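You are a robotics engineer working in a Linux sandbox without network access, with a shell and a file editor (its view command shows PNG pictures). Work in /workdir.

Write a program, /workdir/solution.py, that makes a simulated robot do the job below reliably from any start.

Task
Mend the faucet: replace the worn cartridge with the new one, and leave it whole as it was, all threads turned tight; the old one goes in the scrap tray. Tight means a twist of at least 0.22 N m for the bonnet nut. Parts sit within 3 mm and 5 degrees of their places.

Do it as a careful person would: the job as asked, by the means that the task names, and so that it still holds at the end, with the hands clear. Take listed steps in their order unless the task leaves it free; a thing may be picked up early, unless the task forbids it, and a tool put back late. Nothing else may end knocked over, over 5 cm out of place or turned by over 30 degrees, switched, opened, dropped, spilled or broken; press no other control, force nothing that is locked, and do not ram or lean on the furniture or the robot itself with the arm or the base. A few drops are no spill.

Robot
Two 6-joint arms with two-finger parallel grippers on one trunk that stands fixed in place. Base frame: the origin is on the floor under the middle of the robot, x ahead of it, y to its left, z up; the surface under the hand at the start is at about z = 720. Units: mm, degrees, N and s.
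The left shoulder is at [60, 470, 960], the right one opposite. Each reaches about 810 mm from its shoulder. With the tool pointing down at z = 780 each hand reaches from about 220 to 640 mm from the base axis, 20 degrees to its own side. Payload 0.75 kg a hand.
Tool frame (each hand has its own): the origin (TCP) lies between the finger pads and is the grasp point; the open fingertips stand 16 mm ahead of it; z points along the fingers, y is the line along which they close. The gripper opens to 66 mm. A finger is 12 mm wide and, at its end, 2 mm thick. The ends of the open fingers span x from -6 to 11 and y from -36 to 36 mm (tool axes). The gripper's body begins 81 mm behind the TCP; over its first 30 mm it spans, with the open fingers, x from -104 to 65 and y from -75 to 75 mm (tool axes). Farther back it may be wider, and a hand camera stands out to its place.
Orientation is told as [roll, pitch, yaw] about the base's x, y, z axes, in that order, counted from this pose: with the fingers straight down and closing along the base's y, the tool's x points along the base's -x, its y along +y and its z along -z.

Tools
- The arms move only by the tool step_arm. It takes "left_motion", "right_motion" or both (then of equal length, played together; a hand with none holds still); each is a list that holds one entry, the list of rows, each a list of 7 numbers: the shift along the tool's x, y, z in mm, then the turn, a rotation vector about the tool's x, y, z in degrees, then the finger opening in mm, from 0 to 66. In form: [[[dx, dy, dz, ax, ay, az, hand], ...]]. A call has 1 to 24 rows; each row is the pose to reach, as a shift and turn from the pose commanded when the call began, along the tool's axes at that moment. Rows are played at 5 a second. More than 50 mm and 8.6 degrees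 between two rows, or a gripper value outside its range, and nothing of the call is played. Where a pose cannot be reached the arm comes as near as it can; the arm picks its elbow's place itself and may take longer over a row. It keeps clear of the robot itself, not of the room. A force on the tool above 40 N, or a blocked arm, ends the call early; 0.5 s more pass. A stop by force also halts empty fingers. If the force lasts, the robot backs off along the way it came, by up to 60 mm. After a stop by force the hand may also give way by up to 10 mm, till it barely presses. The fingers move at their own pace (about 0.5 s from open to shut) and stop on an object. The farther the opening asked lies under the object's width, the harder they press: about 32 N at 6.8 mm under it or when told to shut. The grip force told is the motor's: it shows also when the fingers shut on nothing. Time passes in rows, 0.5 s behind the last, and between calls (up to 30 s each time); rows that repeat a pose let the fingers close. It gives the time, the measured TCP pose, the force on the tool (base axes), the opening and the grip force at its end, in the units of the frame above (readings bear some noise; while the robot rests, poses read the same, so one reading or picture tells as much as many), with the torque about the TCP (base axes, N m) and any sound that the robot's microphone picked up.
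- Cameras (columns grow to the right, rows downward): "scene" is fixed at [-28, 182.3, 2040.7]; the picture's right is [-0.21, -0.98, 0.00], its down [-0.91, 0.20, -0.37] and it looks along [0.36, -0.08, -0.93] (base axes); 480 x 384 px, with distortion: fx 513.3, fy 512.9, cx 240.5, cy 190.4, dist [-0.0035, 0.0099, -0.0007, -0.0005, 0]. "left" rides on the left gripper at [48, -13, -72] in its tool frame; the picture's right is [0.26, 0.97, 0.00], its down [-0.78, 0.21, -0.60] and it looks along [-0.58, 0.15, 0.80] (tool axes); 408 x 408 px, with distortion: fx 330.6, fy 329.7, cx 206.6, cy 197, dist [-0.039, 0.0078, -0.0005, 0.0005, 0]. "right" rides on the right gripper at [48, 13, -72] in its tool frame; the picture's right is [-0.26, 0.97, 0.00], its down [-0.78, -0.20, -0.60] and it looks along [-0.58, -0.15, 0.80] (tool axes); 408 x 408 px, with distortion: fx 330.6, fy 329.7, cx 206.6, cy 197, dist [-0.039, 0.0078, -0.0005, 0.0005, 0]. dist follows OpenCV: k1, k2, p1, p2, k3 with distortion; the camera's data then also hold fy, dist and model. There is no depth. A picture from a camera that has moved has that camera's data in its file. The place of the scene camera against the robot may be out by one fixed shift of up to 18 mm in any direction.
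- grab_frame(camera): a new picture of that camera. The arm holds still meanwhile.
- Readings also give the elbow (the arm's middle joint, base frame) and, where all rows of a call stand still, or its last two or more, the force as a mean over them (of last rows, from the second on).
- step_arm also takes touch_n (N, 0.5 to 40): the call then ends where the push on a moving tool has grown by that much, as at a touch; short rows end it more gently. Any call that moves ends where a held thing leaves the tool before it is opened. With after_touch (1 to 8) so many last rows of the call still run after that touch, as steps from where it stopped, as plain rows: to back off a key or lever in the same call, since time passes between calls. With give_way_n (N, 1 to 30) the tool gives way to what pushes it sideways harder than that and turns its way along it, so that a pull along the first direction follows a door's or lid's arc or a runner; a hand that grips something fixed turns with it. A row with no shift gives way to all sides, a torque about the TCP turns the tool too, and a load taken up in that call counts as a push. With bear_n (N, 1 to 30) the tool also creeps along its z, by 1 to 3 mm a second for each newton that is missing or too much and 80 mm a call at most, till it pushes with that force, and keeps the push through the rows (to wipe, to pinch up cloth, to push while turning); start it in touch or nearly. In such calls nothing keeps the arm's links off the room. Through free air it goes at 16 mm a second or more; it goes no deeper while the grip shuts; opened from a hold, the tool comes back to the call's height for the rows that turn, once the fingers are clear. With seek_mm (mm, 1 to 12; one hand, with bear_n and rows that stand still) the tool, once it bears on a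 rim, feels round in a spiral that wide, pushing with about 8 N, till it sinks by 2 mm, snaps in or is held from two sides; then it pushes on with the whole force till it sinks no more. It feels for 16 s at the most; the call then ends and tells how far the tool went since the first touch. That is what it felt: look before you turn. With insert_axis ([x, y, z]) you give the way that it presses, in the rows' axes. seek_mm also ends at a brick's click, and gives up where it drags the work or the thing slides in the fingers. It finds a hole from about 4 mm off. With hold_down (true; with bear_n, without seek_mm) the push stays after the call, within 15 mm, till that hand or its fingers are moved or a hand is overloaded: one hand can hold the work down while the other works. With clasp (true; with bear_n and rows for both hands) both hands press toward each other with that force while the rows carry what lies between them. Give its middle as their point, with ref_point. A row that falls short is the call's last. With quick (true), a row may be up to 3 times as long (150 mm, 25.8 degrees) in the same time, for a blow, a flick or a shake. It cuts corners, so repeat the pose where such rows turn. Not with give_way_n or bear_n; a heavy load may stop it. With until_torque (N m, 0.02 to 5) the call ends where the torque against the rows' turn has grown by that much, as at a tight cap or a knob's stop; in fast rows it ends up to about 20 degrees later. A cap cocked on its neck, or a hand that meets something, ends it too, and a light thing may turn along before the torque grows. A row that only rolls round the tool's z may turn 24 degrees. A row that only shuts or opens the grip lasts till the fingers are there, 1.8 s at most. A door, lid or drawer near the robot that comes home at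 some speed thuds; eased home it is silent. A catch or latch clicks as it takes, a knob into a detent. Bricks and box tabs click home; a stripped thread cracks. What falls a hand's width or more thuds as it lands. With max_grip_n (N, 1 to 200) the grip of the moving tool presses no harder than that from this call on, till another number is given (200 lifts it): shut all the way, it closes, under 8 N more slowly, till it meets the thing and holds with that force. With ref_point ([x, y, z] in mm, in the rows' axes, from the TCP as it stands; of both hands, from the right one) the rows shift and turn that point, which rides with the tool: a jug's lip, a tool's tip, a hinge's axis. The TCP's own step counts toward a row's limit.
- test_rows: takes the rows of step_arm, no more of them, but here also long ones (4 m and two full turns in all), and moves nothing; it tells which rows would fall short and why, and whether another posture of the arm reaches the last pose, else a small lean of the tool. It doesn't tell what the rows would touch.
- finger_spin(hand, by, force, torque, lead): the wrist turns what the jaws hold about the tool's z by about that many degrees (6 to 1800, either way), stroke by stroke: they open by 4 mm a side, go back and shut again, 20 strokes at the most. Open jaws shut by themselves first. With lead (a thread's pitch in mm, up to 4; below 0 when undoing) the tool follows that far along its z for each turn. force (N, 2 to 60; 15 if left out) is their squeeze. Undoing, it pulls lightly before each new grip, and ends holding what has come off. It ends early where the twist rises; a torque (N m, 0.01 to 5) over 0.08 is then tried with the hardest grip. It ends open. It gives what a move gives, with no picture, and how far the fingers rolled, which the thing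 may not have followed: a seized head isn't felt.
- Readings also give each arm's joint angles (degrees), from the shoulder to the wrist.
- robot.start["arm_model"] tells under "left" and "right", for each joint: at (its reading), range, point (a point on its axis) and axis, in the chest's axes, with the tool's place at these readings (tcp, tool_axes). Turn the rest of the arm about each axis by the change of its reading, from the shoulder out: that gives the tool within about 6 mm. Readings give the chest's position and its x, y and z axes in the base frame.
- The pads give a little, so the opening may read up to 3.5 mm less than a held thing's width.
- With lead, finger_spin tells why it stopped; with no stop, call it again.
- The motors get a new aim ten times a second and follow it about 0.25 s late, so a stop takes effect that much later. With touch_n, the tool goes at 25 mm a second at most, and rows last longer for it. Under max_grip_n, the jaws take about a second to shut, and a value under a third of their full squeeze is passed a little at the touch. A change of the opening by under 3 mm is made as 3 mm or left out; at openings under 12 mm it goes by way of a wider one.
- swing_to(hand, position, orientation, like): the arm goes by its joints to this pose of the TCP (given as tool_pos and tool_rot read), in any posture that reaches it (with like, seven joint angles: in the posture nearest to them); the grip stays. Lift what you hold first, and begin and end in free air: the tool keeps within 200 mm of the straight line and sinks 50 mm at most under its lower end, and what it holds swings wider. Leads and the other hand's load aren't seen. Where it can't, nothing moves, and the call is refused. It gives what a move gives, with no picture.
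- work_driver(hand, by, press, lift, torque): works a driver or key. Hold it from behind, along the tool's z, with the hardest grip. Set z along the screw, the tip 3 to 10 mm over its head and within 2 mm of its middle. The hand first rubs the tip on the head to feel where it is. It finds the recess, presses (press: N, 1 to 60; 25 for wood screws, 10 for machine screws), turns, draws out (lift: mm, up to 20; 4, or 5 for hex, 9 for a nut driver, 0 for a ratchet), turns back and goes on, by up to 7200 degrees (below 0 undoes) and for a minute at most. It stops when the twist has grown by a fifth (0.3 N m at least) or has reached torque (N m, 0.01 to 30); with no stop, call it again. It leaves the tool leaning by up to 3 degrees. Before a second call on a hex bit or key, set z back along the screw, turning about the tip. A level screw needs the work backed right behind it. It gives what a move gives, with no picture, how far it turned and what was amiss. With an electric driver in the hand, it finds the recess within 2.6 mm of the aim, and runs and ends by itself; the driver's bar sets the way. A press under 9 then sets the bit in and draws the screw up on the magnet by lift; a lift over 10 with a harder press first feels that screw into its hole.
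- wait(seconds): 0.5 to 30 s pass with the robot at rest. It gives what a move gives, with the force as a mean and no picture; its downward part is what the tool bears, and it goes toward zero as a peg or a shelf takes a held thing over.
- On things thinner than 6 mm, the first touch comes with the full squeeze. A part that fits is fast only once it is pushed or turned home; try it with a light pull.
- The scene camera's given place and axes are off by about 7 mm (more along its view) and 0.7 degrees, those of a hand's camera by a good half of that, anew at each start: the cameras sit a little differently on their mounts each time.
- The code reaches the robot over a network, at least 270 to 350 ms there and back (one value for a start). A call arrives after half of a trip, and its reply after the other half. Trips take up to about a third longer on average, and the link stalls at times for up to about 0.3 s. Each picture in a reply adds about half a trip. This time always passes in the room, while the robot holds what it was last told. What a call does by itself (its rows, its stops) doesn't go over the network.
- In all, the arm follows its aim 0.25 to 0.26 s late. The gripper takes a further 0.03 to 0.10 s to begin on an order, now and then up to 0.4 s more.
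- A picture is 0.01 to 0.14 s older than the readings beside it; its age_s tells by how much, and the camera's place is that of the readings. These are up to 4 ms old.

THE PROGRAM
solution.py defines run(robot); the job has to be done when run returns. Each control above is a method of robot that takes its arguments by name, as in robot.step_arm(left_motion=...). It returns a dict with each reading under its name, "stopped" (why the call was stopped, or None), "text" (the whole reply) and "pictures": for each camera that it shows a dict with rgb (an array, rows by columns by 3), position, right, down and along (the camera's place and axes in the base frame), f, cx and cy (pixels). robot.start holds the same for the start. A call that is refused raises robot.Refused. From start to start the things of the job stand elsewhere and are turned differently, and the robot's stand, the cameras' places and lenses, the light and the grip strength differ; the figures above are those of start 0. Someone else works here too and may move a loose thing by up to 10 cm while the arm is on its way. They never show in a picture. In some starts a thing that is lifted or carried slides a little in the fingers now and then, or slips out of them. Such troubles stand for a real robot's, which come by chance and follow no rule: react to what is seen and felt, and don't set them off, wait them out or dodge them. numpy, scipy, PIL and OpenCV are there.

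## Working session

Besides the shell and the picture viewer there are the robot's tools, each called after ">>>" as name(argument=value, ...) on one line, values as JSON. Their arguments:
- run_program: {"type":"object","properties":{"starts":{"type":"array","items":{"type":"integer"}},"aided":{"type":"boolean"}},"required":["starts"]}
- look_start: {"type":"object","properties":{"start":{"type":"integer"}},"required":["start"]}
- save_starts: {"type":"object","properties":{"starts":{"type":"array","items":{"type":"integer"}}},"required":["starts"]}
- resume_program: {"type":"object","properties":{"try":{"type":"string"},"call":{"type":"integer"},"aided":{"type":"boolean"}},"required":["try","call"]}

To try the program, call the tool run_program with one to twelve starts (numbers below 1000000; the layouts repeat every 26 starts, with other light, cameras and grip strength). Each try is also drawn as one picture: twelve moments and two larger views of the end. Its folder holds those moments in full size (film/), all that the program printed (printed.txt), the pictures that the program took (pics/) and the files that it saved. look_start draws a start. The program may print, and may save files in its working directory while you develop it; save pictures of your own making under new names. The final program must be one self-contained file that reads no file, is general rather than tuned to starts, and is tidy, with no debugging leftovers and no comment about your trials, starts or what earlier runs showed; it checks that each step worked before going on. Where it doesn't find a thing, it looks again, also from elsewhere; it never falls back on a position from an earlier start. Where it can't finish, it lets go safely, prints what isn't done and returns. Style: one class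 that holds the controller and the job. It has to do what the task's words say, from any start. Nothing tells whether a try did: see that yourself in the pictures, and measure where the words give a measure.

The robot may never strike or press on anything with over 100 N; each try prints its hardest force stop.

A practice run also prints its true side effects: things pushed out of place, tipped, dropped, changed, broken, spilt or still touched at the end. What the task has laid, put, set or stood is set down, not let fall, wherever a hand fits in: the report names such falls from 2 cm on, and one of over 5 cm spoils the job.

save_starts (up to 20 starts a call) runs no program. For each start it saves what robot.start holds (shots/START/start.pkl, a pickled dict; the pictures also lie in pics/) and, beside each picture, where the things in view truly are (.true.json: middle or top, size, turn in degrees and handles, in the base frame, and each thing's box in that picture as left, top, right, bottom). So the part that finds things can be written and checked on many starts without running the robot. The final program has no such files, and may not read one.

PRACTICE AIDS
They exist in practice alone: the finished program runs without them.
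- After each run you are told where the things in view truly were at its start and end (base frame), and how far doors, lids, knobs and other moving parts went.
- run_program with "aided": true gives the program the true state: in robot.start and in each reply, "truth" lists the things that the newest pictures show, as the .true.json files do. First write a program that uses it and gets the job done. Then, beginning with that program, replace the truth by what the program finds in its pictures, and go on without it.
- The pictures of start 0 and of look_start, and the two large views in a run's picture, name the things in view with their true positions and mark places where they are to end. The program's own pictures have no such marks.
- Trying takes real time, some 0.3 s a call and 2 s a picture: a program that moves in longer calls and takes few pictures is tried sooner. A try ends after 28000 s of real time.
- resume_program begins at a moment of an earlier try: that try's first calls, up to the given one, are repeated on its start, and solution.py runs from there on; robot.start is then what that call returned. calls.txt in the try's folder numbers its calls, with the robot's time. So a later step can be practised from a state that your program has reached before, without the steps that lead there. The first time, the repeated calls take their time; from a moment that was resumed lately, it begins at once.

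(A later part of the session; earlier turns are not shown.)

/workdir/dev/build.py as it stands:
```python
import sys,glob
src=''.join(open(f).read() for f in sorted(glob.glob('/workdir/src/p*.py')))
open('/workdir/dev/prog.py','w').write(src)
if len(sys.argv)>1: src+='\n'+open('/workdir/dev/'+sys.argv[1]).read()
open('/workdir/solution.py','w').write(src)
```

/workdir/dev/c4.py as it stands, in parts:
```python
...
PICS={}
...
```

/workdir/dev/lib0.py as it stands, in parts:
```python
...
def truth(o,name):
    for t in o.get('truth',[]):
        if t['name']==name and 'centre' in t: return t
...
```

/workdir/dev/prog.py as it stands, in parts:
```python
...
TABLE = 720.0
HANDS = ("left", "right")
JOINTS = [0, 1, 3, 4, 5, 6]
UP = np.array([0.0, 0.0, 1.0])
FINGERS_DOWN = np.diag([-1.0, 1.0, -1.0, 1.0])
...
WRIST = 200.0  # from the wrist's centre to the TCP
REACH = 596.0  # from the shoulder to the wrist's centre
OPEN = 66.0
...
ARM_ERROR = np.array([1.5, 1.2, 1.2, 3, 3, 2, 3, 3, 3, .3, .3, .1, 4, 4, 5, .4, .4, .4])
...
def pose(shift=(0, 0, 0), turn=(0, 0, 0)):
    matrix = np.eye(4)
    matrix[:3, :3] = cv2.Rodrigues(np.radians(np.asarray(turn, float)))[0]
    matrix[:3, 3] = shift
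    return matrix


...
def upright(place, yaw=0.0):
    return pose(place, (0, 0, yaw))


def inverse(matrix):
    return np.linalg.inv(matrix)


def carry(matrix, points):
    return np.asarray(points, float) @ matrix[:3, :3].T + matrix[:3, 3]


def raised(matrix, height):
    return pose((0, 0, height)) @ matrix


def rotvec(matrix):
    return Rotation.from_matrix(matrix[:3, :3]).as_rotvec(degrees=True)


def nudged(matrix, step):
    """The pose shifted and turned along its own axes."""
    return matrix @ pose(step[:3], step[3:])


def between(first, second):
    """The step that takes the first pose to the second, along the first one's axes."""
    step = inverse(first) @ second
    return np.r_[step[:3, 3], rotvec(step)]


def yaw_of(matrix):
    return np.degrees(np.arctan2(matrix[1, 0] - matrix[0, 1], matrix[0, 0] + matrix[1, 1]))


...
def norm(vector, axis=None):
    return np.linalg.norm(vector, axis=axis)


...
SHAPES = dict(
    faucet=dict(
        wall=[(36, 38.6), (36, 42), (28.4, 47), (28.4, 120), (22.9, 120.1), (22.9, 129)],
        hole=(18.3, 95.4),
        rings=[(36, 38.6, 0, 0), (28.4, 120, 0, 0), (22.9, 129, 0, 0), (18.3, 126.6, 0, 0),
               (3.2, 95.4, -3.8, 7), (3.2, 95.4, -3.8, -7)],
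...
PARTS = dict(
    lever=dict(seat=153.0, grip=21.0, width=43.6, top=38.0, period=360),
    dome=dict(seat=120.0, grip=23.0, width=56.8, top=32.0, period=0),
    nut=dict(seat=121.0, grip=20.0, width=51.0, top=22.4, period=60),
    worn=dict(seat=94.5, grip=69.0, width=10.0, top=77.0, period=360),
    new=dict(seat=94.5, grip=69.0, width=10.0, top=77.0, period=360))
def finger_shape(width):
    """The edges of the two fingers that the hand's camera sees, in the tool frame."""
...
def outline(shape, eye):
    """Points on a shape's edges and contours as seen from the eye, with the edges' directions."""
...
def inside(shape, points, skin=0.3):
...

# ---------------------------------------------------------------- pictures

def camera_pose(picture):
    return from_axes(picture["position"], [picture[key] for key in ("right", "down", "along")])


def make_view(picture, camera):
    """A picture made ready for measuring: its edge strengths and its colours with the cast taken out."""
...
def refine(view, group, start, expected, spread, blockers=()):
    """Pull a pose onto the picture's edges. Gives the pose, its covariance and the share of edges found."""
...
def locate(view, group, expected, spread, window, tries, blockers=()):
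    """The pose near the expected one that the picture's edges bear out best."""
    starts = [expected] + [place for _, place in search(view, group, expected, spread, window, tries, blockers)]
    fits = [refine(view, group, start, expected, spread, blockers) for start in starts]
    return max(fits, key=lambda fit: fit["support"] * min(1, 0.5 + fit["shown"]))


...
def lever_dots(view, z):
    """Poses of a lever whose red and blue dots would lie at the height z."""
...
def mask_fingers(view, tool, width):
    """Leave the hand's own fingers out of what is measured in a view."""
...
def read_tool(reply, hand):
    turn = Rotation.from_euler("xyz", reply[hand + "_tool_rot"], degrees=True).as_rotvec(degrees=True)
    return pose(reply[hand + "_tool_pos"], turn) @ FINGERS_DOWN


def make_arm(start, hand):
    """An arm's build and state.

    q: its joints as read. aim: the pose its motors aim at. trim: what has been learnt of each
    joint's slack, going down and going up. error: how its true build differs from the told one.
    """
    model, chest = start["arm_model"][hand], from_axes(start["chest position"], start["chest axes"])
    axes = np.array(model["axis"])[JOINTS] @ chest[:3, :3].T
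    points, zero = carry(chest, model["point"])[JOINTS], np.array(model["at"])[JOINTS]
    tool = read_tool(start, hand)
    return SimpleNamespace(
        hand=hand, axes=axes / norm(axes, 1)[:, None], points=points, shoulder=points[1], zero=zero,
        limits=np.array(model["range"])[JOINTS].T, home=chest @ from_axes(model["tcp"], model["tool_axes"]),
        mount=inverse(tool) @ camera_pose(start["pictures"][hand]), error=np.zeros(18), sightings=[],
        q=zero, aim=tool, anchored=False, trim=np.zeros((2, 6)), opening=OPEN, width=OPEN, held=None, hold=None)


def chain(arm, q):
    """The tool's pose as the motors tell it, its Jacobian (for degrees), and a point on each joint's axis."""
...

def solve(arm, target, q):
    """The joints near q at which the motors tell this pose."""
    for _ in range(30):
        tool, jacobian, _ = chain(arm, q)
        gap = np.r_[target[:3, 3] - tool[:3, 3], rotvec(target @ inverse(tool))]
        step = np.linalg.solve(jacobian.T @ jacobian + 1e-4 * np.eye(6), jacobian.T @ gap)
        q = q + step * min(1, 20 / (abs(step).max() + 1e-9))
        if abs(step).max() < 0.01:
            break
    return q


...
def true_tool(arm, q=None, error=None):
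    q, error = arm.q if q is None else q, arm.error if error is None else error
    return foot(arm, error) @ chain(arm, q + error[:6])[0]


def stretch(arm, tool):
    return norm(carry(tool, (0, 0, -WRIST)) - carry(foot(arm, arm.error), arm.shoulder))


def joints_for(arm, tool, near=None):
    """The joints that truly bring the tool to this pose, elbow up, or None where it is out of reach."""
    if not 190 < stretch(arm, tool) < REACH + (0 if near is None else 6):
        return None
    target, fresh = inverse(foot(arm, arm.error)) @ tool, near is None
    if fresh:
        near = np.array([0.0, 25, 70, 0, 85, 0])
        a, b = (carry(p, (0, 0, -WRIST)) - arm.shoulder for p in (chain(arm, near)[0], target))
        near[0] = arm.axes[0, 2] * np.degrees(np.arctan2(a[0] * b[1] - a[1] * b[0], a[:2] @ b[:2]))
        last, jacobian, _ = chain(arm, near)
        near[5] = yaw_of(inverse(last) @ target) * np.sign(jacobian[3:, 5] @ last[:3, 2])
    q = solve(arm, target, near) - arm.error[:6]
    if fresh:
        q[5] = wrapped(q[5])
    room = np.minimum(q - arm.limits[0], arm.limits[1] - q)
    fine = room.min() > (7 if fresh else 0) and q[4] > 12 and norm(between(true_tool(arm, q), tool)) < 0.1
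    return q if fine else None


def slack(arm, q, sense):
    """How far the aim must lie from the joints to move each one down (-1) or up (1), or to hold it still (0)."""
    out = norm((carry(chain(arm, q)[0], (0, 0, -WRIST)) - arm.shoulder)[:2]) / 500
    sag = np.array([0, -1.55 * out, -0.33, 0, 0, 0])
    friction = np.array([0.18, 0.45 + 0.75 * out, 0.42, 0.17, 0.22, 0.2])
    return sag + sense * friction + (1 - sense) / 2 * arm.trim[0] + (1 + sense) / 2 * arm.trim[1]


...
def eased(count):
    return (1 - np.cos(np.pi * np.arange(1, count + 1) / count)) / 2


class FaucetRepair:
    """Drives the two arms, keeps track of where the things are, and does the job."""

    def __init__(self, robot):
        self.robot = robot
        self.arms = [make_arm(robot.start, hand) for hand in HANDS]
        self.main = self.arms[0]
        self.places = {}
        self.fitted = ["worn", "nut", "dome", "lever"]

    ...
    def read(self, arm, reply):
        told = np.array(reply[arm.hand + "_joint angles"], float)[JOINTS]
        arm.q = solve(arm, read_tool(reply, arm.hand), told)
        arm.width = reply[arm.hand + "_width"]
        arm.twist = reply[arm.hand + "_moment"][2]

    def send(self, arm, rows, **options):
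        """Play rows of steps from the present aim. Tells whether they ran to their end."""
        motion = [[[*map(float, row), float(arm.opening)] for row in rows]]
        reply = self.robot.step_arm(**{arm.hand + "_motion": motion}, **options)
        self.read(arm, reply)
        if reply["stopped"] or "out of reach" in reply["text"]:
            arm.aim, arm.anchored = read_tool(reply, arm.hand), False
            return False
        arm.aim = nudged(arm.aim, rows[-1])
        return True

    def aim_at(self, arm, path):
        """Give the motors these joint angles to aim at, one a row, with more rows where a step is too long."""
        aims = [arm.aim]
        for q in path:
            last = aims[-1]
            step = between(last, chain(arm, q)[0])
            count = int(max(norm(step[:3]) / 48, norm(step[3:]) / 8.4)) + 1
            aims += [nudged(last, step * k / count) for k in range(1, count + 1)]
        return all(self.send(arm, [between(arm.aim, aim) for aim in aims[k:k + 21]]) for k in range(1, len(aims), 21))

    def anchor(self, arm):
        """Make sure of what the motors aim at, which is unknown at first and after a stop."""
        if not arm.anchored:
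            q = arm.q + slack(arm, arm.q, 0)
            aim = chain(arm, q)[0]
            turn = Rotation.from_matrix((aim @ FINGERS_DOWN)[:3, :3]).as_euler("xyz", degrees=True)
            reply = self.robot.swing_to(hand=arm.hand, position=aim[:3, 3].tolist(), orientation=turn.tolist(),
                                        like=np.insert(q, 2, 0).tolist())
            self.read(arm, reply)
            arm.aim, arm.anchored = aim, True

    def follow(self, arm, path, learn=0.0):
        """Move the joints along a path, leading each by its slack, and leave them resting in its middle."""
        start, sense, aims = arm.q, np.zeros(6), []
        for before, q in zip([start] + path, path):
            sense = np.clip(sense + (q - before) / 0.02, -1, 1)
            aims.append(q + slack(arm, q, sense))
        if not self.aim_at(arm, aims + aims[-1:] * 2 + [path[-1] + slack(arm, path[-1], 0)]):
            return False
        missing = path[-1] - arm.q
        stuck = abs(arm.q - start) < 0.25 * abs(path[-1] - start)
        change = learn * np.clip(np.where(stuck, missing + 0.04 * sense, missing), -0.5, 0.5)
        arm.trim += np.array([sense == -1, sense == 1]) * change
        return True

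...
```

```bash
cd /workdir; python - <<'E'
s=open('src/p2.py').read()
s=s.replace('''    q: its joints as read. aim: the pose its motors aim at. trim: what has been learnt of each
    joint's slack, going down and going up. error: how its true build differs from the told one.
''','''    q: its joints as read. aim: the pose its motors aim at. trim: how far the joints have lately
    fallen short. error: how its true build differs from the told one. hold: the held part's pose in the tool frame.
''').replace("trim=np.zeros((2, 6))","trim=np.zeros(6)")
s=s.replace("    return sag + sense * friction + (1 - sense) / 2 * arm.trim[0] + (1 + sense) / 2 * arm.trim[1]","    return sag + sense * friction + arm.trim")
s=s.replace('''def solve(arm, target, q):
    """The joints near q at which the motors tell this pose."""
    for _ in range(30):
        tool, jacobian, _ = chain(arm, q)
        gap = np.r_[target[:3, 3] - tool[:3, 3], rotvec(target @ inverse(tool))]
        step = np.linalg.solve(jacobian.T @ jacobian + 1e-4 * np.eye(6), jacobian.T @ gap)
''','''def joint_step(arm, q, target, weights, damping):
    """The change of the joints that takes the told pose toward a target, each joint held back by its damping."""
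    tool, jacobian, _ = chain(arm, q)
    scale = np.asarray(weights, float)[:, None]
    slopes = np.vstack([jacobian * scale, np.eye(6) * damping])
    return np.linalg.lstsq(slopes, np.r_[gap_to(tool, target) * weights, np.zeros(6)])[0]


def fused(arm, q, tool):
    """The joints that fit both their own readings and the reading of the tool's pose."""
    return q + joint_step(arm, q, tool, (4, 4, 4, 20, 20, 20), 28)


def solve(arm, target, q):
    """The joints near q at which the motors tell this pose."""
    for _ in range(30):
        step = joint_step(arm, q, target, np.ones(6), 0.01)
''')
open('src/p2.py','w').write(s)
s=open('src/p1.py').read()
s=s.replace('''def yaw_of(''','''def gap_to(first, second):
    """The shift and turn from the first pose to the second, along the base's axes."""
    return np.r_[second[:3, 3] - first[:3, 3], rotvec(second @ inverse(first))]


def yaw_of(''')
open('src/p1.py','w').write(s)
E
cat >> src/p2.py <<'E'


def hand_points(hand, width):
    """Points on the fingers, the gripper's body, the camera and the wrist, in the tool frame."""
    fingers = [(x, side * y, z) for side in (-1, 1) for z in (16, 5, -10, -25, -40, -60)
               for x in (-2 - 0.36 * (16 - z), 3, 8 + 0.2 * (16 - z)) for y in (width / 2, width / 2 + 2 + 0.44 * (16 - z))]
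    body = [(x, y, z) for x in np.linspace(-104, 65, 10) for y in np.linspace(-75, 75, 9) for z in (-81, -111)]
    camera = [(48 + x, (-13 if hand == "left" else 13) + y, z)
              for x in (-15, 5, 25) for y in (-22, 0, 22) for z in (-60, -85)]
    wrist = [(x, y, z) for x in (-50, 0, 50) for y in (-50, 0, 50) for z in (-140, -170, -200)]
    return np.array(fingers + body + camera + wrist, float)


def arm_points(arm, q, extra):
    """Points on an arm from its elbow to the extra ones, which are given in the tool frame."""
    tool, elbow = true_tool(arm, q), chain(arm, q)[2][2]
    forearm = elbow + np.linspace(0, 1, 8)[:, None] * (carry(tool, (0, 0, -WRIST)) - elbow)
    return np.vstack([carry(tool, extra), forearm - 40 * UP])


def tipped(arm, tool, pivot, angle):
    """The tool's pose swung about a point, its wrist toward the arm's shoulder."""
    outward = np.r_[(pivot - arm.shoulder)[:2], 0]
    return pose(pivot, np.cross(outward / norm(outward), UP) * angle) @ pose(-pivot) @ tool


def lifted_joints(arm, q, height):
    """The joints with the tool raised to a height, and drawn in as far as the arm's length demands."""
    tool = true_tool(arm, q)
    if tool[2, 3] >= height:
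        return q
    tool[2, 3] = height
    while stretch(arm, tool) > REACH - 5:
        inward = (arm.shoulder - carry(tool, (0, 0, -WRIST)))[:2]
        tool[:2, 3] += 6 * inward / norm(inward)
    return joints_for(arm, tool, q)


def paced(arm, start, end, pace=1.0):
    """A smooth path from one set of joint angles to another, in rows that the robot takes."""
    step = between(chain(arm, start)[0], chain(arm, end)[0])
    length = max(norm(step[:3]) / 28, norm(step[3:]) / 5.2, abs(end - start).max() / 5.2) / pace
    stops = np.linspace(start, end, int(length / 17) + 2)
    count = max(2, int(length / (len(stops) - 1)) + 1)
    return [[a + (b - a) * t for t in eased(count)] for a, b in zip(stops, stops[1:])]
E
cat > src/p3.py <<'E'


class FaucetRepair:
    """Drives the two arms, keeps track of where the things are, and does the job."""

    def __init__(self, robot):
        self.robot = robot
        self.arms = [make_arm(robot.start, hand) for hand in HANDS]
        self.main = self.arms[0]
        self.places = {}
        self.fitted = ["worn", "nut", "dome", "lever"]

    # ------------------------------------------------------------ motors

    def read(self, arm, reply):
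        arm.q = fused(arm, np.array(reply[arm.hand + "_joint angles"], float)[JOINTS], read_tool(reply, arm.hand))
        arm.width = reply[arm.hand + "_width"]
        arm.twist = reply[arm.hand + "_moment"][2]

    def send(self, arm, rows, **options):
        """Play rows of steps from the present aim. Tells whether they ran to their end."""
        motion = [[[*map(float, row), float(arm.opening)] for row in rows]]
        reply = self.robot.step_arm(**{arm.hand + "_motion": motion}, **options)
        self.read(arm, reply)
        if reply["stopped"] or "out of reach" in reply["text"]:
            arm.aim, arm.anchored = read_tool(reply, arm.hand), False
            return False
        arm.aim = nudged(arm.aim, rows[-1])
        return True

    def aim_at(self, arm, path):
        """Give the motors these joint angles to aim at, one a row, with more rows where a step is too long."""
        aims = [arm.aim]
        for q in path:
            last = aims[-1]
            step = between(last, chain(arm, q)[0])
            count = int(max(norm(step[:3]) / 48, norm(step[3:]) / 8.4)) + 1
            aims += [nudged(last, step * k / count) for k in range(1, count + 1)]
        return all(self.send(arm, [between(arm.aim, aim) for aim in aims[k:k + 24]]) for k in range(1, len(aims), 24))

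    def anchor(self, arm):
        """Make sure of what the motors aim at, which is unknown at first and after a stop."""
        if not arm.anchored:
            arm.trim = np.zeros(6)
            q = arm.q + slack(arm, arm.q, 0)
            aim = chain(arm, q)[0]
            turn = Rotation.from_matrix((aim @ FINGERS_DOWN)[:3, :3]).as_euler("xyz", degrees=True)
            reply = self.robot.swing_to(hand=arm.hand, position=aim[:3, 3].tolist(), orientation=turn.tolist(),
                                        like=np.insert(q, 2, 0).tolist())
            self.read(arm, reply)
            arm.aim, arm.anchored = aim, True

    def follow(self, arm, path):
        """Move the joints along a path, leading each by its slack, and leave them resting in its middle."""
        sense, aims = np.zeros(6), []
        for before, q in zip([arm.q] + path, path):
            sense = np.clip(sense + (q - before) / 0.04, -1, 1)
            aims.append(q + slack(arm, q, sense))
        return self.aim_at(arm, aims + aims[-1:] * 2 + [path[-1] + slack(arm, path[-1], 0)])

    def settle(self, arm, tool, within):
        """Nudge the joints in free air till the tool is about that near to a pose, by the wrist if that will do."""
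        weights = np.array([1, 1, 0.5, 1, 1, 1]) / within
        for _ in range(6):
            if abs(gap_to(true_tool(arm), tool) * weights).max() < 1:
                return
            for still in ([0, 1, 2], [1, 2], [2], []):
                damping = np.where(np.isin(range(6), still), 1e3, 0.1)
                target = chain(arm, arm.q)[0] @ inverse(true_tool(arm)) @ tool
                goal = arm.q + joint_step(arm, arm.q, target, weights * (2, 2, 1, 1, 1, 1), damping)
                if abs(gap_to(true_tool(arm, goal), tool) * weights).max() < 0.7:
                    break
            moved = abs(goal - arm.q) > 0.04
            self.follow(arm, [goal])
            arm.trim += 0.5 * moved * np.clip(goal - arm.q, -0.5, 0.5)

    def glide(self, arm, tool):
        """Move the tool along a straight line to a pose."""
        start = true_tool(arm)
        step = between(start, tool)
        path = [arm.q]
        for t in eased(int(max(norm(step[:3]) / 12, norm(step[3:]) / 4)) + 2):
            path.append(joints_for(arm, nudged(start, step * t), path[-1]))
            if path[-1] is None:
                raise RuntimeError("a straight move runs out of reach")
        return self.follow(arm, path[1:])

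    # ------------------------------------------------------------ keeping clear

    def solids(self, *but):
        """(shape, pose) of the things that stand about."""
        gone = but + tuple(arm.held for arm in self.arms)
        return [(SHAPES[name], place) for name, place in self.places.items() if name not in gone]

    def clear(self, arm, path, margins, load=None, but=()):
        """Whether the arm keeps these margins to all things at these joint angles. load: (part, its pose in the tool)."""
        load = load or (arm.held and (arm.held, arm.hold))
        extra = hand_points(arm.hand, OPEN)
        if load:
            extra = np.vstack([extra, carry(load[1], outline(SHAPES[load[0]], UP)[0][::3])])
        points = np.array([arm_points(arm, q, extra) for q in path])
        skin = -np.reshape(margins, (-1, 1))
        return not any(inside(shape, carry(inverse(place), points), skin - shape.get("berth", 0)).any()
                       for shape, place in self.solids(*but))

    def route(self, arm, goal):
        """The lowest way for the joints to the goal that clears all things, as its corners."""
        for height in (0, 800, 840, 880, 920, 960, 1000, 1040, 1080, 1120):
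            corners = [arm.q, lifted_joints(arm, arm.q, height), lifted_joints(arm, goal, height), goal]
            if any(q is None for q in corners):
                continue
            path = [q for a, b in zip(corners, corners[1:]) for leg in paced(arm, a, b, 0.5) for q in leg]
            spots = np.array([true_tool(arm, q)[:3, 3] for q in path])
            away = np.minimum(norm(spots - spots[0], 1), norm(spots - spots[-1], 1))
            high = spots[:, 2].min() > min(spots[0, 2], spots[-1, 2]) - 8
            if high and self.clear(arm, path, np.minimum(0.4 * away, 22)):
                return corners
        raise RuntimeError("there is no clear way for the %s arm" % arm.hand)

    def travel(self, arm, goal):
        """Take the arm to these joint angles, over whatever stands in the way."""
        for pace in (1, 0.5, 0.3):
            self.anchor(arm)
            arm.trim = np.zeros(6)
            corners = self.route(arm, goal)
            legs = [leg for a, b in zip(corners, corners[1:]) if a is not b for leg in paced(arm, a, b, pace)]
            if all(self.follow(arm, leg) for leg in legs):
                return
        raise RuntimeError("the %s arm is stopped on its way" % arm.hand)

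    def park(self, arm):
        """Draw an arm back in front of its shoulder, out of the other one's way and of the scene camera's sight."""
        goal = joints_for(arm, upright(arm.shoulder + (200, 0.05 * arm.shoulder[1], 100)) @ FINGERS_DOWN)
        if abs(goal - arm.q).max() > 5:
            self.travel(arm, goal)

    # ------------------------------------------------------------ seeing

    def scene(self):
        picture = self.robot.grab_frame(camera="scene")["pictures"]["scene"]
        return make_view(picture, camera_pose(picture))

    def look(self, arm, fingers=False):
        """A view from a hand's camera. It can also serve to measure where the camera sits on the hand."""
        picture = self.robot.grab_frame(camera=arm.hand)["pictures"][arm.hand]
        arm.q = fused(arm, arm.q, camera_pose(picture) @ inverse(arm.mount))
        tool = true_tool(arm)
        view = make_view(picture, tool @ nudged(arm.mount, arm.error[12:]))
        if fingers:
            fit = locate(view, [(finger_shape(arm.width), np.eye(4))], tool, np.array([4, 4, 5, .4, .4, .4]), 28, 40)
            if fit["support"] > 0.5:
                tool = fit["pose"]
                arm.sightings.append(sighting(view, fit, None))
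        mask_fingers(view, tool, arm.width)
        return view

    def vantage(self, arm, point, distance, yaw, lean=0):
        """Joint angles at which the hand's camera sees a point from a distance, clear of the fingers."""
        spot = carry(arm.mount, np.array([0, -0.25, 0.97]) * distance)
        tool = upright(point, yaw) @ FINGERS_DOWN @ pose(-spot)
        for angle in range(lean, 61, 5):
            q = joints_for(arm, tipped(arm, tool, point, angle))
            if q is not None and self.clear(arm, [q], 25):
                return q
        return None

    def stack(self):
        """The faucet with all that is fitted on it, as one rigid group."""
        return [(SHAPES["faucet"], np.eye(4))] + [
            (SHAPES[name], inverse(self.places["faucet"]) @ self.places[name]) for name in self.fitted]

    def put_faucet(self, place):
        self.places["faucet"] = place
        self.places.update({name: raised(place, PARTS[name]["seat"]) for name in self.fitted})

    def calibrate(self, arm, free):
        """Find the arm's errors from all its sightings. The faucet's place is found with them if it is free."""
        def faucet(values):
            return self.places["faucet"] @ upright((*values[:2], 0), values[2])

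        def misfit(values):
            error = values[:18]
            mount = nudged(arm.mount, error[12:])
            parts = [error / ARM_ERROR, values[18:] / (40 if free else 0.01)]
            for q, seen, weight in arm.sightings:
                wanted = np.eye(4) if q is None else inverse(true_tool(arm, q, error)) @ faucet(values[18:])
                off = weight @ between(mount @ seen, wanted)
                parts.append(off / (1 + off @ off / 400) ** 0.25)
            return np.concatenate(parts)

        values = least_squares(misfit, np.r_[arm.error, 0, 0, 0], x_scale=np.r_[ARM_ERROR, 3, 3, 1]).x
        arm.error = values[:18]
        if free:
            self.put_faucet(faucet(values[18:]))

    def sight_faucet(self, arm, view):
        """Find the whole faucet in a view by the lever's dots and its outline, and note it for the calibration."""
        top, group = PARTS["lever"]["seat"], self.stack()[:1] + self.stack()[-2:]
        guesses = [raised(lever, -top) for lever in lever_dots(view, TABLE + top + 28.8)[:2]]
        known = sum(q is not None for q, _, _ in arm.sightings)
        if known:
            guesses.insert(0, self.places["faucet"])
        for guess in guesses:
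            loose = 1 / (1 + known)
            fit = locate(view, [(shape, raised(at, -top)) for shape, at in group], raised(guess, top),
                         np.array([8, 8, 8, 3.5, 3.5, 4]) * loose, 16, int(400 * loose))
            if fit["support"] > 0.5 and fit["shown"] > 0.5:
                fit = refine(view, group, raised(fit["pose"], 0) @ pose((0, 0, -top)), guess, np.array([40, 40, 40, 9, 9, 9]))
                arm.sightings.append(sighting(view, fit, arm.q))
                return fit["pose"]
        return None

    def learn_arm(self, arm, views):
        """Look at the faucet from several sides to learn how the arm and its camera are truly built."""
        seen = 0
        for distance, yaw, lean in views:
            middle = self.places["faucet"][:3, 3] + 130 * UP
            outward = (middle - arm.shoulder)[:2]
            goal = self.vantage(arm, middle, distance, np.degrees(np.arctan2(outward[1], outward[0])) + yaw, lean)
            if goal is not None:
                self.travel(arm, goal)
                found = self.sight_faucet(arm, self.look(arm, fingers=True))
                if found is not None:
                    if arm is self.main and not seen:
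                        self.put_faucet(upright((*carry(found, 180 * UP)[:2], TABLE), yaw_of(found)))
                    self.calibrate(arm, arm is self.main)
                    seen += 1
        return seen
E
cat >> src/p2.py <<'E'


def sighting(view, fit, q):
    """What a calibration needs of a fit: the joints (None for the fingers), the pose as the camera saw it, its weight."""
    cov = 4 * fit["cov"] + np.diag(np.square([0.3, 0.3, 0.3, 0.1, 0.1, 0.1]))
    return q, inverse(view["camera"]) @ fit["pose"], inverse(np.linalg.cholesky(cov))
E
cat > dev/hx.py <<'E'
import pickle,time,sys
np.set_printoptions(precision=2,suppress=True,linewidth=220,floatmode='fixed',sign=' ')
class Spy:
    def __init__(s,robot,n=0): s.r=robot; s.n=n; s.log=[]; s.start=robot.start; s.Refused=robot.Refused; s.last=robot.start; s.t=0; s.truth={}; s.take(robot.start)
    def take(s,o):
        s.t=o.get('t',s.t)
        for t in o.get('truth',[]):
            if 'centre' in t: s.truth[t['name'].split()[{'n':0,'w':0}.get(t['name'][0],-1)]]=t
    def __getattr__(s,k):
        def f(**kw):
            o=getattr(s.r,k)(**kw); s.n+=1; s.last=o; s.take(o)
            s.log.append((s.n,k,kw,{a:b for a,b in o.items() if a!='pictures'}))
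            l=[l for l in o['text'].split('\n') if not l.startswith(('left_','right_','chest','t:','Picture','picture')) and 'joints allow' not in l and 'stops so far' not in l and l.strip()]
            if k!='grab_frame' and (l or o['stopped']): print('   >>',s.n,k,o['stopped'],l)
            return o
        return f
E
cat > dev/x3.py <<'E'
exec(open('/workdir/dev/hx.py').read())
def run(robot):
    r=Spy(robot); s=FaucetRepair(r); L,R=s.arms; views=[]
    for a in s.arms: s.park(a)
    v=s.scene(); t=r.truth['lever']; yaw=t['yaw']-90; F=np.array(t['centre'][:2])-30.5*np.array([np.cos(np.radians(yaw)),np.sin(np.radians(yaw))])
    rng=np.random.default_rng(int(abs(robot.start['pictures']['scene']['position'][0])*10))
    s.put_faucet(upright((*(F+rng.normal(size=2)*10),720),yaw)); s.main=min(s.arms,key=lambda a:norm(a.shoulder[:2]-F)); H=R if s.main is L else L
    print('truth',F,yaw,s.main.hand)
    l0=s.look
    def look(arm,fingers=False):
        v=l0(arm,fingers); views.append((arm.hand,arm.q,arm.width,r.last['pictures'][arm.hand])); return v
    s.look=look
    c0=s.calibrate
    def cal(arm,free):
        t=time.time(); c0(arm,free); print(' cal',arm.error,s.places['faucet'][:2,3],'%.1f'%yaw_of(s.places['faucet']),len(arm.sightings),'%.1fs'%(time.time()-t))
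    s.calibrate=cal
    print(s.learn_arm(s.main,[(260,0,0),(220,80,0),(220,-80,0),(200,0,25),(200,30,0)]))
    s.park(s.main)
    print(s.learn_arm(H,[(260,0,20),(220,70,20),(220,-70,20)]))
    pickle.dump((robot.start,views,r.truth,s.arms,s.places),open('log.pkl','wb'))
E
python dev/build.py x3.py; cd dev; python - <<'E'
from prog import *; import pickle,time
from vz import *
st=pickle.load(open('../shots/4/start.pkl','rb'))
class Rb:
    start=st
    def grab_frame(s,camera): return dict(pictures={camera:s.p})
np.set_printoptions(precision=2,suppress=True,linewidth=220)
r=Rb(); s=FaucetRepair(r); a=s.arms[0]; s.put_faucet(upright((430,55,720),170))
from c4 import PICS
for n in ['3:040','3:036','3:029','5:075','4:056']:
    r.p=PICS[n]; a.q=PICS[n]['q']; t=time.time(); v=s.look(a,True); t1=time.time(); f=s.sight_faucet(a,v); t2=time.time()
    if f is not None: s.calibrate(a,True)
    print(n,len(a.sightings),f is not None and gap_to(upright((420,50,720),180),f),a.error,s.places['faucet'][:2,3],'%.1f %.1f %.1f'%(t1-t,t2-t1,time.time()-t2))
for v in [(260,0,0),(220,80,0),(220,-80,0),(200,0,25),(200,30,0)]:
    t=time.time(); q=s.vantage(a,np.array([420,50,850.]),v[0],-49+v[1],v[2]); print(q,true_tool(a,q)[:3,3],len(s.route(a,q)),time.time()-t); a.q=q
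E
```

```text
3:040 2 [-7.04 -1.92 -3.61 -1.82  2.37 -1.99] [ 0.04  0.09 -0.03 -3.05 -0.52  0.10  0.01 -0.02 -0.14  0.03 -0.02 -0.00  1.74 -2.20 -7.45 -0.09  0.05 -0.12] [ 428.61   59.02] 0.1 0.2 0.1
3:036 4 [ 9.10 10.68 -0.10  0.23 -0.14 -0.97] [-0.00  0.16 -0.25 -2.76 -0.72  1.34 -0.00  0.00 -0.53  0.02 -0.01  0.00  1.60 -2.29 -7.49 -0.15  0.12 -0.16] [ 428.74   58.59] 0.1 0.2 0.1
3:029 6 [ 8.84  8.51  1.06  0.14  0.12  0.51] [-0.01 -0.07  0.30 -2.56 -1.11  1.55  0.00  0.00 -0.60  0.06 -0.06  0.00  1.65 -2.49 -7.51 -0.27  0.09 -0.20] [ 428.60   57.79] 0.1 0.2 0.1
5:075 8 [ 8.59  8.77 -0.03  0.17  0.03  0.45] [-0.00 -0.03  0.12 -2.46 -0.99  1.65  0.00  0.00 -1.19  0.02 -0.01  0.00  1.65 -2.69 -7.58 -0.41  0.06 -0.25] [ 428.40   57.62] 0.1 0.2 0.1
4:056 10 [ 8.04  7.48 -0.02 -0.01  0.12  0.80] [-0.00 -0.01  0.10 -2.48 -1.04  1.61 -0.00  0.00 -1.20  0.01 -0.00  0.00  1.58 -2.71 -7.66 -0.42  0.11 -0.24] [ 428.55   57.42] 0.1 0.2 0.1
[ 50.82  31.78  51.23   2.49  97.98   0.16] [  379.75    77.45  1018.91] 4 0.01646733283996582
[ 53.00  37.23  49.09   2.21  89.64  82.34] [ 389.05   34.71  981.57] 4 0.021994590759277344
[ 46.16  41.05  42.05   2.45  97.84 -84.49] [ 433.83   80.59  981.82] 4 0.038266658782958984Traceback (most recent call last):
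  File "<stdin>", line 15, in <module>
  File "/workdir/dev/prog.py", line 762, in route
    raise RuntimeError("there is no clear way for the %s arm" % arm.hand)
RuntimeError: there is no clear way for the left arm
```

```bash
cd /workdir/dev; python - <<'E'
from prog import *; import pickle,time
st=pickle.load(open('../shots/4/start.pkl','rb'))
class Rb:
    start=st
np.set_printoptions(precision=2,suppress=True,linewidth=220)
r=Rb(); s=FaucetRepair(r); a=s.arms[0]; s.put_faucet(upright((430,55,720),180))
a.q=np.array([ 46.16,41.05,42.05,2.45,97.84,-84.49])
for l in (0,10,25,40):
  q=s.vantage(a,np.array([420,50,850.]),200,-49,l); print(q,q is not None and true_tool(a,q)[:3,3])
E
```

```text
[50.12 37.03 53.11 -0.   89.89  1.07] [398.53  64.68 963.27]
[50.2  24.63 75.75 -0.15 69.65  1.2 ] [385.98  79.32 957.18]
None False
None False
```

```bash
cd /workdir; sed -i 's/(200,0,25),(200,30,0)/(260,0,25),(190,0,0)/' dev/x3.py; python dev/build.py x3.py
```

```text
(no output)
```

>>> run_program(starts=[0,1,2,3], aided=true)

```text
start 0: the program ran to its end; ended at 72 s after 25 calls; force stops 0; side effects: none; picture: runs/018_start0/film.png
truly, at the start (base frame, mm): new cartridge middle [472.0, 15.0, 758.0], turned 68.0 degrees; trim dome middle [403.0, 120.0, 856.0], turned -45.0 degrees; faucet lever middle [381.0, 98.0, 892.0], turned -45.0 degrees; scrap tray top [529.0, -123.0, 724.0], turned 45.0 degrees; scrap tray middle [529.0, -123.0, 734.0], turned 45.0 degrees; faucet leaflet middle [621.0, 336.0, 853.0], turned -64.0 degrees
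truly, at the end (base frame, mm): new cartridge middle [472.0, 15.0, 758.0], turned 68.0 degrees; trim dome middle [403.0, 120.0, 856.0], turned -45.0 degrees; faucet lever middle [381.0, 98.0, 892.0], turned -45.0 degrees; scrap tray top [529.0, -123.0, 724.0], turned 45.0 degrees; scrap tray middle [529.0, -123.0, 734.0], turned 45.0 degrees; faucet leaflet middle [621.0, 336.0, 853.0], turned -64.0 degrees
truth [ 402.57  119.57] -135.0 left
 cal [ 0.12  0.09  0.03 -0.71 -0.69 -0.02 -0.04 -0.03 -0.17  0.01 -0.00 -0.00  6.61 -0.40  0.46  0.01  0.16  0.20] [ 406.36  122.35] -135.3 2 0.0s
 cal [ 0.02  0.03  0.08 -0.68 -1.22  0.68 -0.01  0.00 -0.37 -0.02  0.04 -0.00  6.41  0.25  0.32  0.42  0.32  0.31] [ 408.67  122.11] -134.4 4 0.1s
 cal [-0.00  0.07 -0.04 -0.62 -1.27  0.51 -0.00  0.00 -0.28  0.12 -0.05  0.00  6.33  0.49  0.29  0.55  0.37  0.33] [ 409.18  121.53] -134.5 6 0.1s
 cal [ 0.00  0.09 -0.16 -0.65 -1.19  0.66 -0.00  0.00 -0.61  0.10 -0.02 -0.00  6.35  0.48  0.30  0.54  0.35  0.33] [ 409.42  121.50] -134.4 8 0.2s
 cal [-0.00  0.14 -0.17 -0.63 -1.21  0.64  0.00  0.00 -0.41  0.11 -0.03  0.00  6.38  0.50  0.31  0.55  0.35  0.34] [ 409.40  121.35] -134.5 10 0.1s
5
 cal [-0.81  0.18 -0.32  2.11 -0.83 -0.01  0.92  0.69  0.23  0.01  0.04 -0.00 -1.36  1.73  5.38  0.04  0.04 -0.04] [ 409.40  121.35] -134.5 2 0.0s
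 cal [-0.80  0.30 -0.38  2.04 -0.85 -0.12  1.14  0.95  0.64  0.01  0.06 -0.00 -1.43  1.78  5.37  0.08  0.08 -0.05] [ 409.40  121.35] -134.5 4 0.1s
 cal [-0.79  0.27 -0.49  1.90 -0.78  0.33  0.50  1.30 -0.19 -0.01  0.05 -0.00 -1.53  1.80  5.38  0.09  0.16 -0.02] [ 409.40  121.35] -134.5 6 0.1s
3

start 1: the program ran to its end; ended at 70 s after 25 calls; force stops 0; side effects: none; picture: runs/018_start1/film.png
truly, at the start (base frame, mm): new cartridge middle [480.0, 8.0, 758.0], turned -52.0 degrees; trim dome middle [403.0, 120.0, 856.0], turned -45.0 degrees; faucet lever middle [381.0, 98.0, 892.0], turned -45.0 degrees; scrap tray top [513.0, -130.0, 724.0], turned -70.0 degrees; scrap tray middle [513.0, -130.0, 734.0], turned -70.0 degrees
truly, at the end (base frame, mm): new cartridge middle [480.0, 8.0, 758.0], turned -52.0 degrees; trim dome middle [403.0, 120.0, 856.0], turned -45.0 degrees; faucet lever middle [381.0, 98.0, 892.0], turned -45.0 degrees; scrap tray top [513.0, -130.0, 724.0], turned -70.0 degrees; scrap tray middle [513.0, -130.0, 734.0], turned -70.0 degrees
truth [ 402.57  119.57] -135.0 left
 cal [-0.07 -0.04 -0.03  1.58 -0.40  0.01 -0.00  0.05 -0.04 -0.01  0.01  0.00  1.13  1.24  5.49 -0.05  0.03 -0.14] [ 401.19  115.76] -135.0 2 0.0s
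 cal [ 0.00 -0.30  0.24  1.41 -0.43  0.10  0.00 -0.00 -0.41 -0.05  0.03 -0.00  1.25  1.31  5.46 -0.00 -0.05 -0.18] [ 400.61  116.63] -135.0 4 0.1s
 cal [-0.00 -0.30  0.21  1.42 -0.51 -0.18 -0.00  0.00 -0.44  0.01 -0.02  0.00  1.15  1.44  5.48  0.06  0.01 -0.16] [ 401.02  116.22] -135.2 6 0.1s
 cal [ 0.02 -0.11 -0.40  1.10 -0.14 -0.01 -0.01 -0.00 -1.64 -0.16  0.22 -0.00  1.16  1.39  5.53  0.05 -0.01 -0.18] [ 402.80  116.42] -135.1 8 0.2s
 cal [ 0.00 -0.08 -0.36  1.11 -0.21 -0.06 -0.00  0.00 -1.24 -0.18  0.24 -0.00  1.17  1.39  5.52  0.05 -0.01 -0.18] [ 402.98  116.29] -135.1 10 0.2s
5
 cal [-0.99 -0.53  0.54  2.51 -0.59  1.51 -1.06 -2.14 -0.73  0.04  0.01 -0.00  0.16  4.03 -1.50 -0.19 -0.05  0.25] [ 402.98  116.29] -135.1 2 0.0s
 cal [-1.02 -0.56  0.59  2.84 -0.44  0.83 -0.33 -2.51 -0.66  0.07  0.04 -0.00  0.66  3.57 -1.40 -0.53 -0.33  0.24] [ 402.98  116.29] -135.1 4 0.1s
 cal [-0.90 -0.32  0.13  2.73 -0.32  1.40 -0.76 -3.62 -0.81  0.02  0.03 -0.00  0.63  3.59 -1.44 -0.50 -0.34  0.23] [ 402.98  116.29] -135.1 6 0.1s
3

start 2: the program ran to its end; ended at 72 s after 25 calls; force stops 0; side effects: none; picture: runs/018_start2/film.png
truly, at the start (base frame, mm): new cartridge middle [474.0, 20.0, 758.0], turned 44.0 degrees; trim dome middle [520.0, 150.0, 856.0], turned -90.0 degrees; faucet lever middle [489.0, 150.0, 892.0], turned -90.0 degrees; scrap tray top [510.0, -140.0, 724.0], turned -90.0 degrees; scrap tray middle [510.0, -140.0, 734.0], turned -90.0 degrees
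truly, at the end (base frame, mm): new cartridge middle [474.0, 20.0, 758.0], turned 44.0 degrees; trim dome middle [520.0, 150.0, 856.0], turned -90.0 degrees; faucet lever middle [489.0, 150.0, 892.0], turned -90.0 degrees; scrap tray top [510.0, -140.0, 724.0], turned -90.0 degrees; scrap tray middle [510.0, -140.0, 734.0], turned -90.0 degrees; faucet leaflet middle [797.0, 127.0, 853.0], turned -92.0 degrees
truth [ 519.50  150.00] -180.0 left
 cal [-0.09  0.04  0.05  1.31  0.41  0.02  0.03  0.03  0.02 -0.01  0.01  0.00 -0.97  0.44  0.53 -0.05  0.05 -0.01] [ 516.17  146.39] -179.5 2 0.0s
 cal [-0.01  0.06  0.02  1.40  0.44  0.25  0.00  0.00 -0.16 -0.02  0.02  0.00 -1.03  0.35  0.52 -0.12  0.09  0.02] [ 515.55  145.65] -179.7 4 0.1s
 cal [-0.00  0.02  0.01  1.41  0.37 -0.05 -0.00  0.00 -0.27  0.04 -0.01  0.00 -1.16  0.45  0.51 -0.07  0.17  0.04] [ 515.89  145.26] -180.0 6 0.1s
 cal [ 0.00  0.04 -0.25  1.34  0.62 -0.20 -0.00 -0.00 -1.46  0.01  0.01 -0.00 -1.18  0.41  0.54 -0.08  0.20  0.04] [ 515.95  145.54] 180.0 8 0.1s
 cal [-0.00  0.06 -0.23  1.35  0.59 -0.21 -0.00  0.00 -1.16  0.01  0.01  0.00 -1.19  0.41  0.54 -0.07  0.20  0.03] [ 516.01  145.49] -180.0 10 0.1s
5
 cal [ 0.12 -0.10  1.05 -1.93 -0.63 -4.41 -1.26 -3.65 -1.20  0.01  0.01  0.00  1.86  6.17 -6.86 -0.29  0.20  0.07] [ 516.01  145.49] -180.0 2 0.1s
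 cal [ 0.68 -0.22  0.82 -2.51  0.64 -3.00  2.15 -1.80 -1.57  0.07  0.01  0.00  1.96  5.35 -6.61 -0.81  0.09  0.09] [ 516.01  145.49] -180.0 4 0.1s
 cal [ 1.37  0.03  0.55 -3.33  0.42 -1.81  5.16 -5.20 -1.41  0.23  0.26  0.01  1.84  5.99 -6.86 -0.44  0.10  0.04] [ 516.01  145.49] -180.0 6 0.1s
3

start 3: the program ran to its end; ended at 70 s after 25 calls; force stops 0; side effects: none; picture: runs/018_start3/film.png
truly, at the start (base frame, mm): new cartridge middle [335.0, -27.0, 758.0], turned -76.0 degrees; trim dome middle [403.0, 120.0, 856.0], turned -45.0 degrees; faucet lever middle [381.0, 98.0, 892.0], turned -45.0 degrees; scrap tray top [542.0, -99.0, 724.0], turned 151.0 degrees; scrap tray middle [542.0, -99.0, 734.0], turned 151.0 degrees; faucet leaflet middle [610.0, 411.0, 853.0], turned -47.0 degrees
truly, at the end (base frame, mm): new cartridge middle [335.0, -27.0, 758.0], turned -76.0 degrees; trim dome middle [403.0, 120.0, 856.0], turned -45.0 degrees; faucet lever middle [381.0, 98.0, 892.0], turned -45.0 degrees; scrap tray top [542.0, -99.0, 724.0], turned 151.0 degrees; scrap tray middle [542.0, -99.0, 734.0], turned 151.0 degrees; faucet leaflet middle [610.0, 411.0, 853.0], turned -47.0 degrees
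truth [ 402.57  119.57] -135.0 left
 cal [ 0.01  0.12  0.11  0.18  0.55 -0.00 -0.00 -0.00 -0.02  0.00  0.01 -0.00  0.67  3.28  1.16 -0.13 -0.00 -0.02] [ 399.12  115.51] -137.2 2 0.0s
 cal [ 0.03  0.19  0.04  0.10  0.86  1.66 -0.00 -0.01  0.11 -0.01  0.02 -0.00  0.78  2.87  1.22 -0.39 -0.06 -0.06] [ 399.56  118.17] -135.6 4 0.1s
 cal [ 0.00  0.13 -0.02  0.23  1.04  2.17  0.00 -0.00 -0.16  0.15 -0.10 -0.00  0.89  2.96  1.24 -0.35 -0.12 -0.08] [ 398.96  118.90] -135.2 6 0.1s
 cal [-0.00  0.13 -0.25  0.24  1.25  2.30  0.00  0.00 -1.21  0.16 -0.09  0.00  0.89  2.92  1.27 -0.36 -0.13 -0.09] [ 398.96  118.83] -135.1 8 0.1s
 cal [ 0.00  0.18 -0.25  0.23  1.22  2.30 -0.00  0.00 -1.08  0.12 -0.08 -0.00  0.89  2.91  1.26 -0.37 -0.14 -0.08] [ 399.09  118.73] -135.1 10 0.1s
5
 cal [ 0.09 -0.12  0.34 -0.10  0.42  0.31 -0.61 -0.84 -0.32  0.00 -0.01  0.00 -1.02  1.30 -5.21 -0.09 -0.04  0.22] [ 399.09  118.73] -135.1 2 0.0s
 cal [ 0.03  0.07  0.04 -0.31  0.45 -0.05 -1.29 -0.78 -0.19 -0.06 -0.02  0.00 -1.37  1.74 -5.39  0.17  0.19  0.31] [ 399.09  118.73] -135.1 4 0.1s
 cal [ 0.08  0.49 -0.68 -0.37  0.79  0.43 -2.34 -1.47  0.76 -0.13  0.00  0.00 -1.14  1.63 -5.48  0.13  0.03  0.26] [ 399.09  118.73] -135.1 6 0.1s
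3
```

```bash
cd /workdir; sed -i "s/^    s.calibrate=cal//; s/^    print('truth',F,yaw,s.main.hand)//" dev/x3.py; python dev/build.py x3.py
```

```text
(no output)
```

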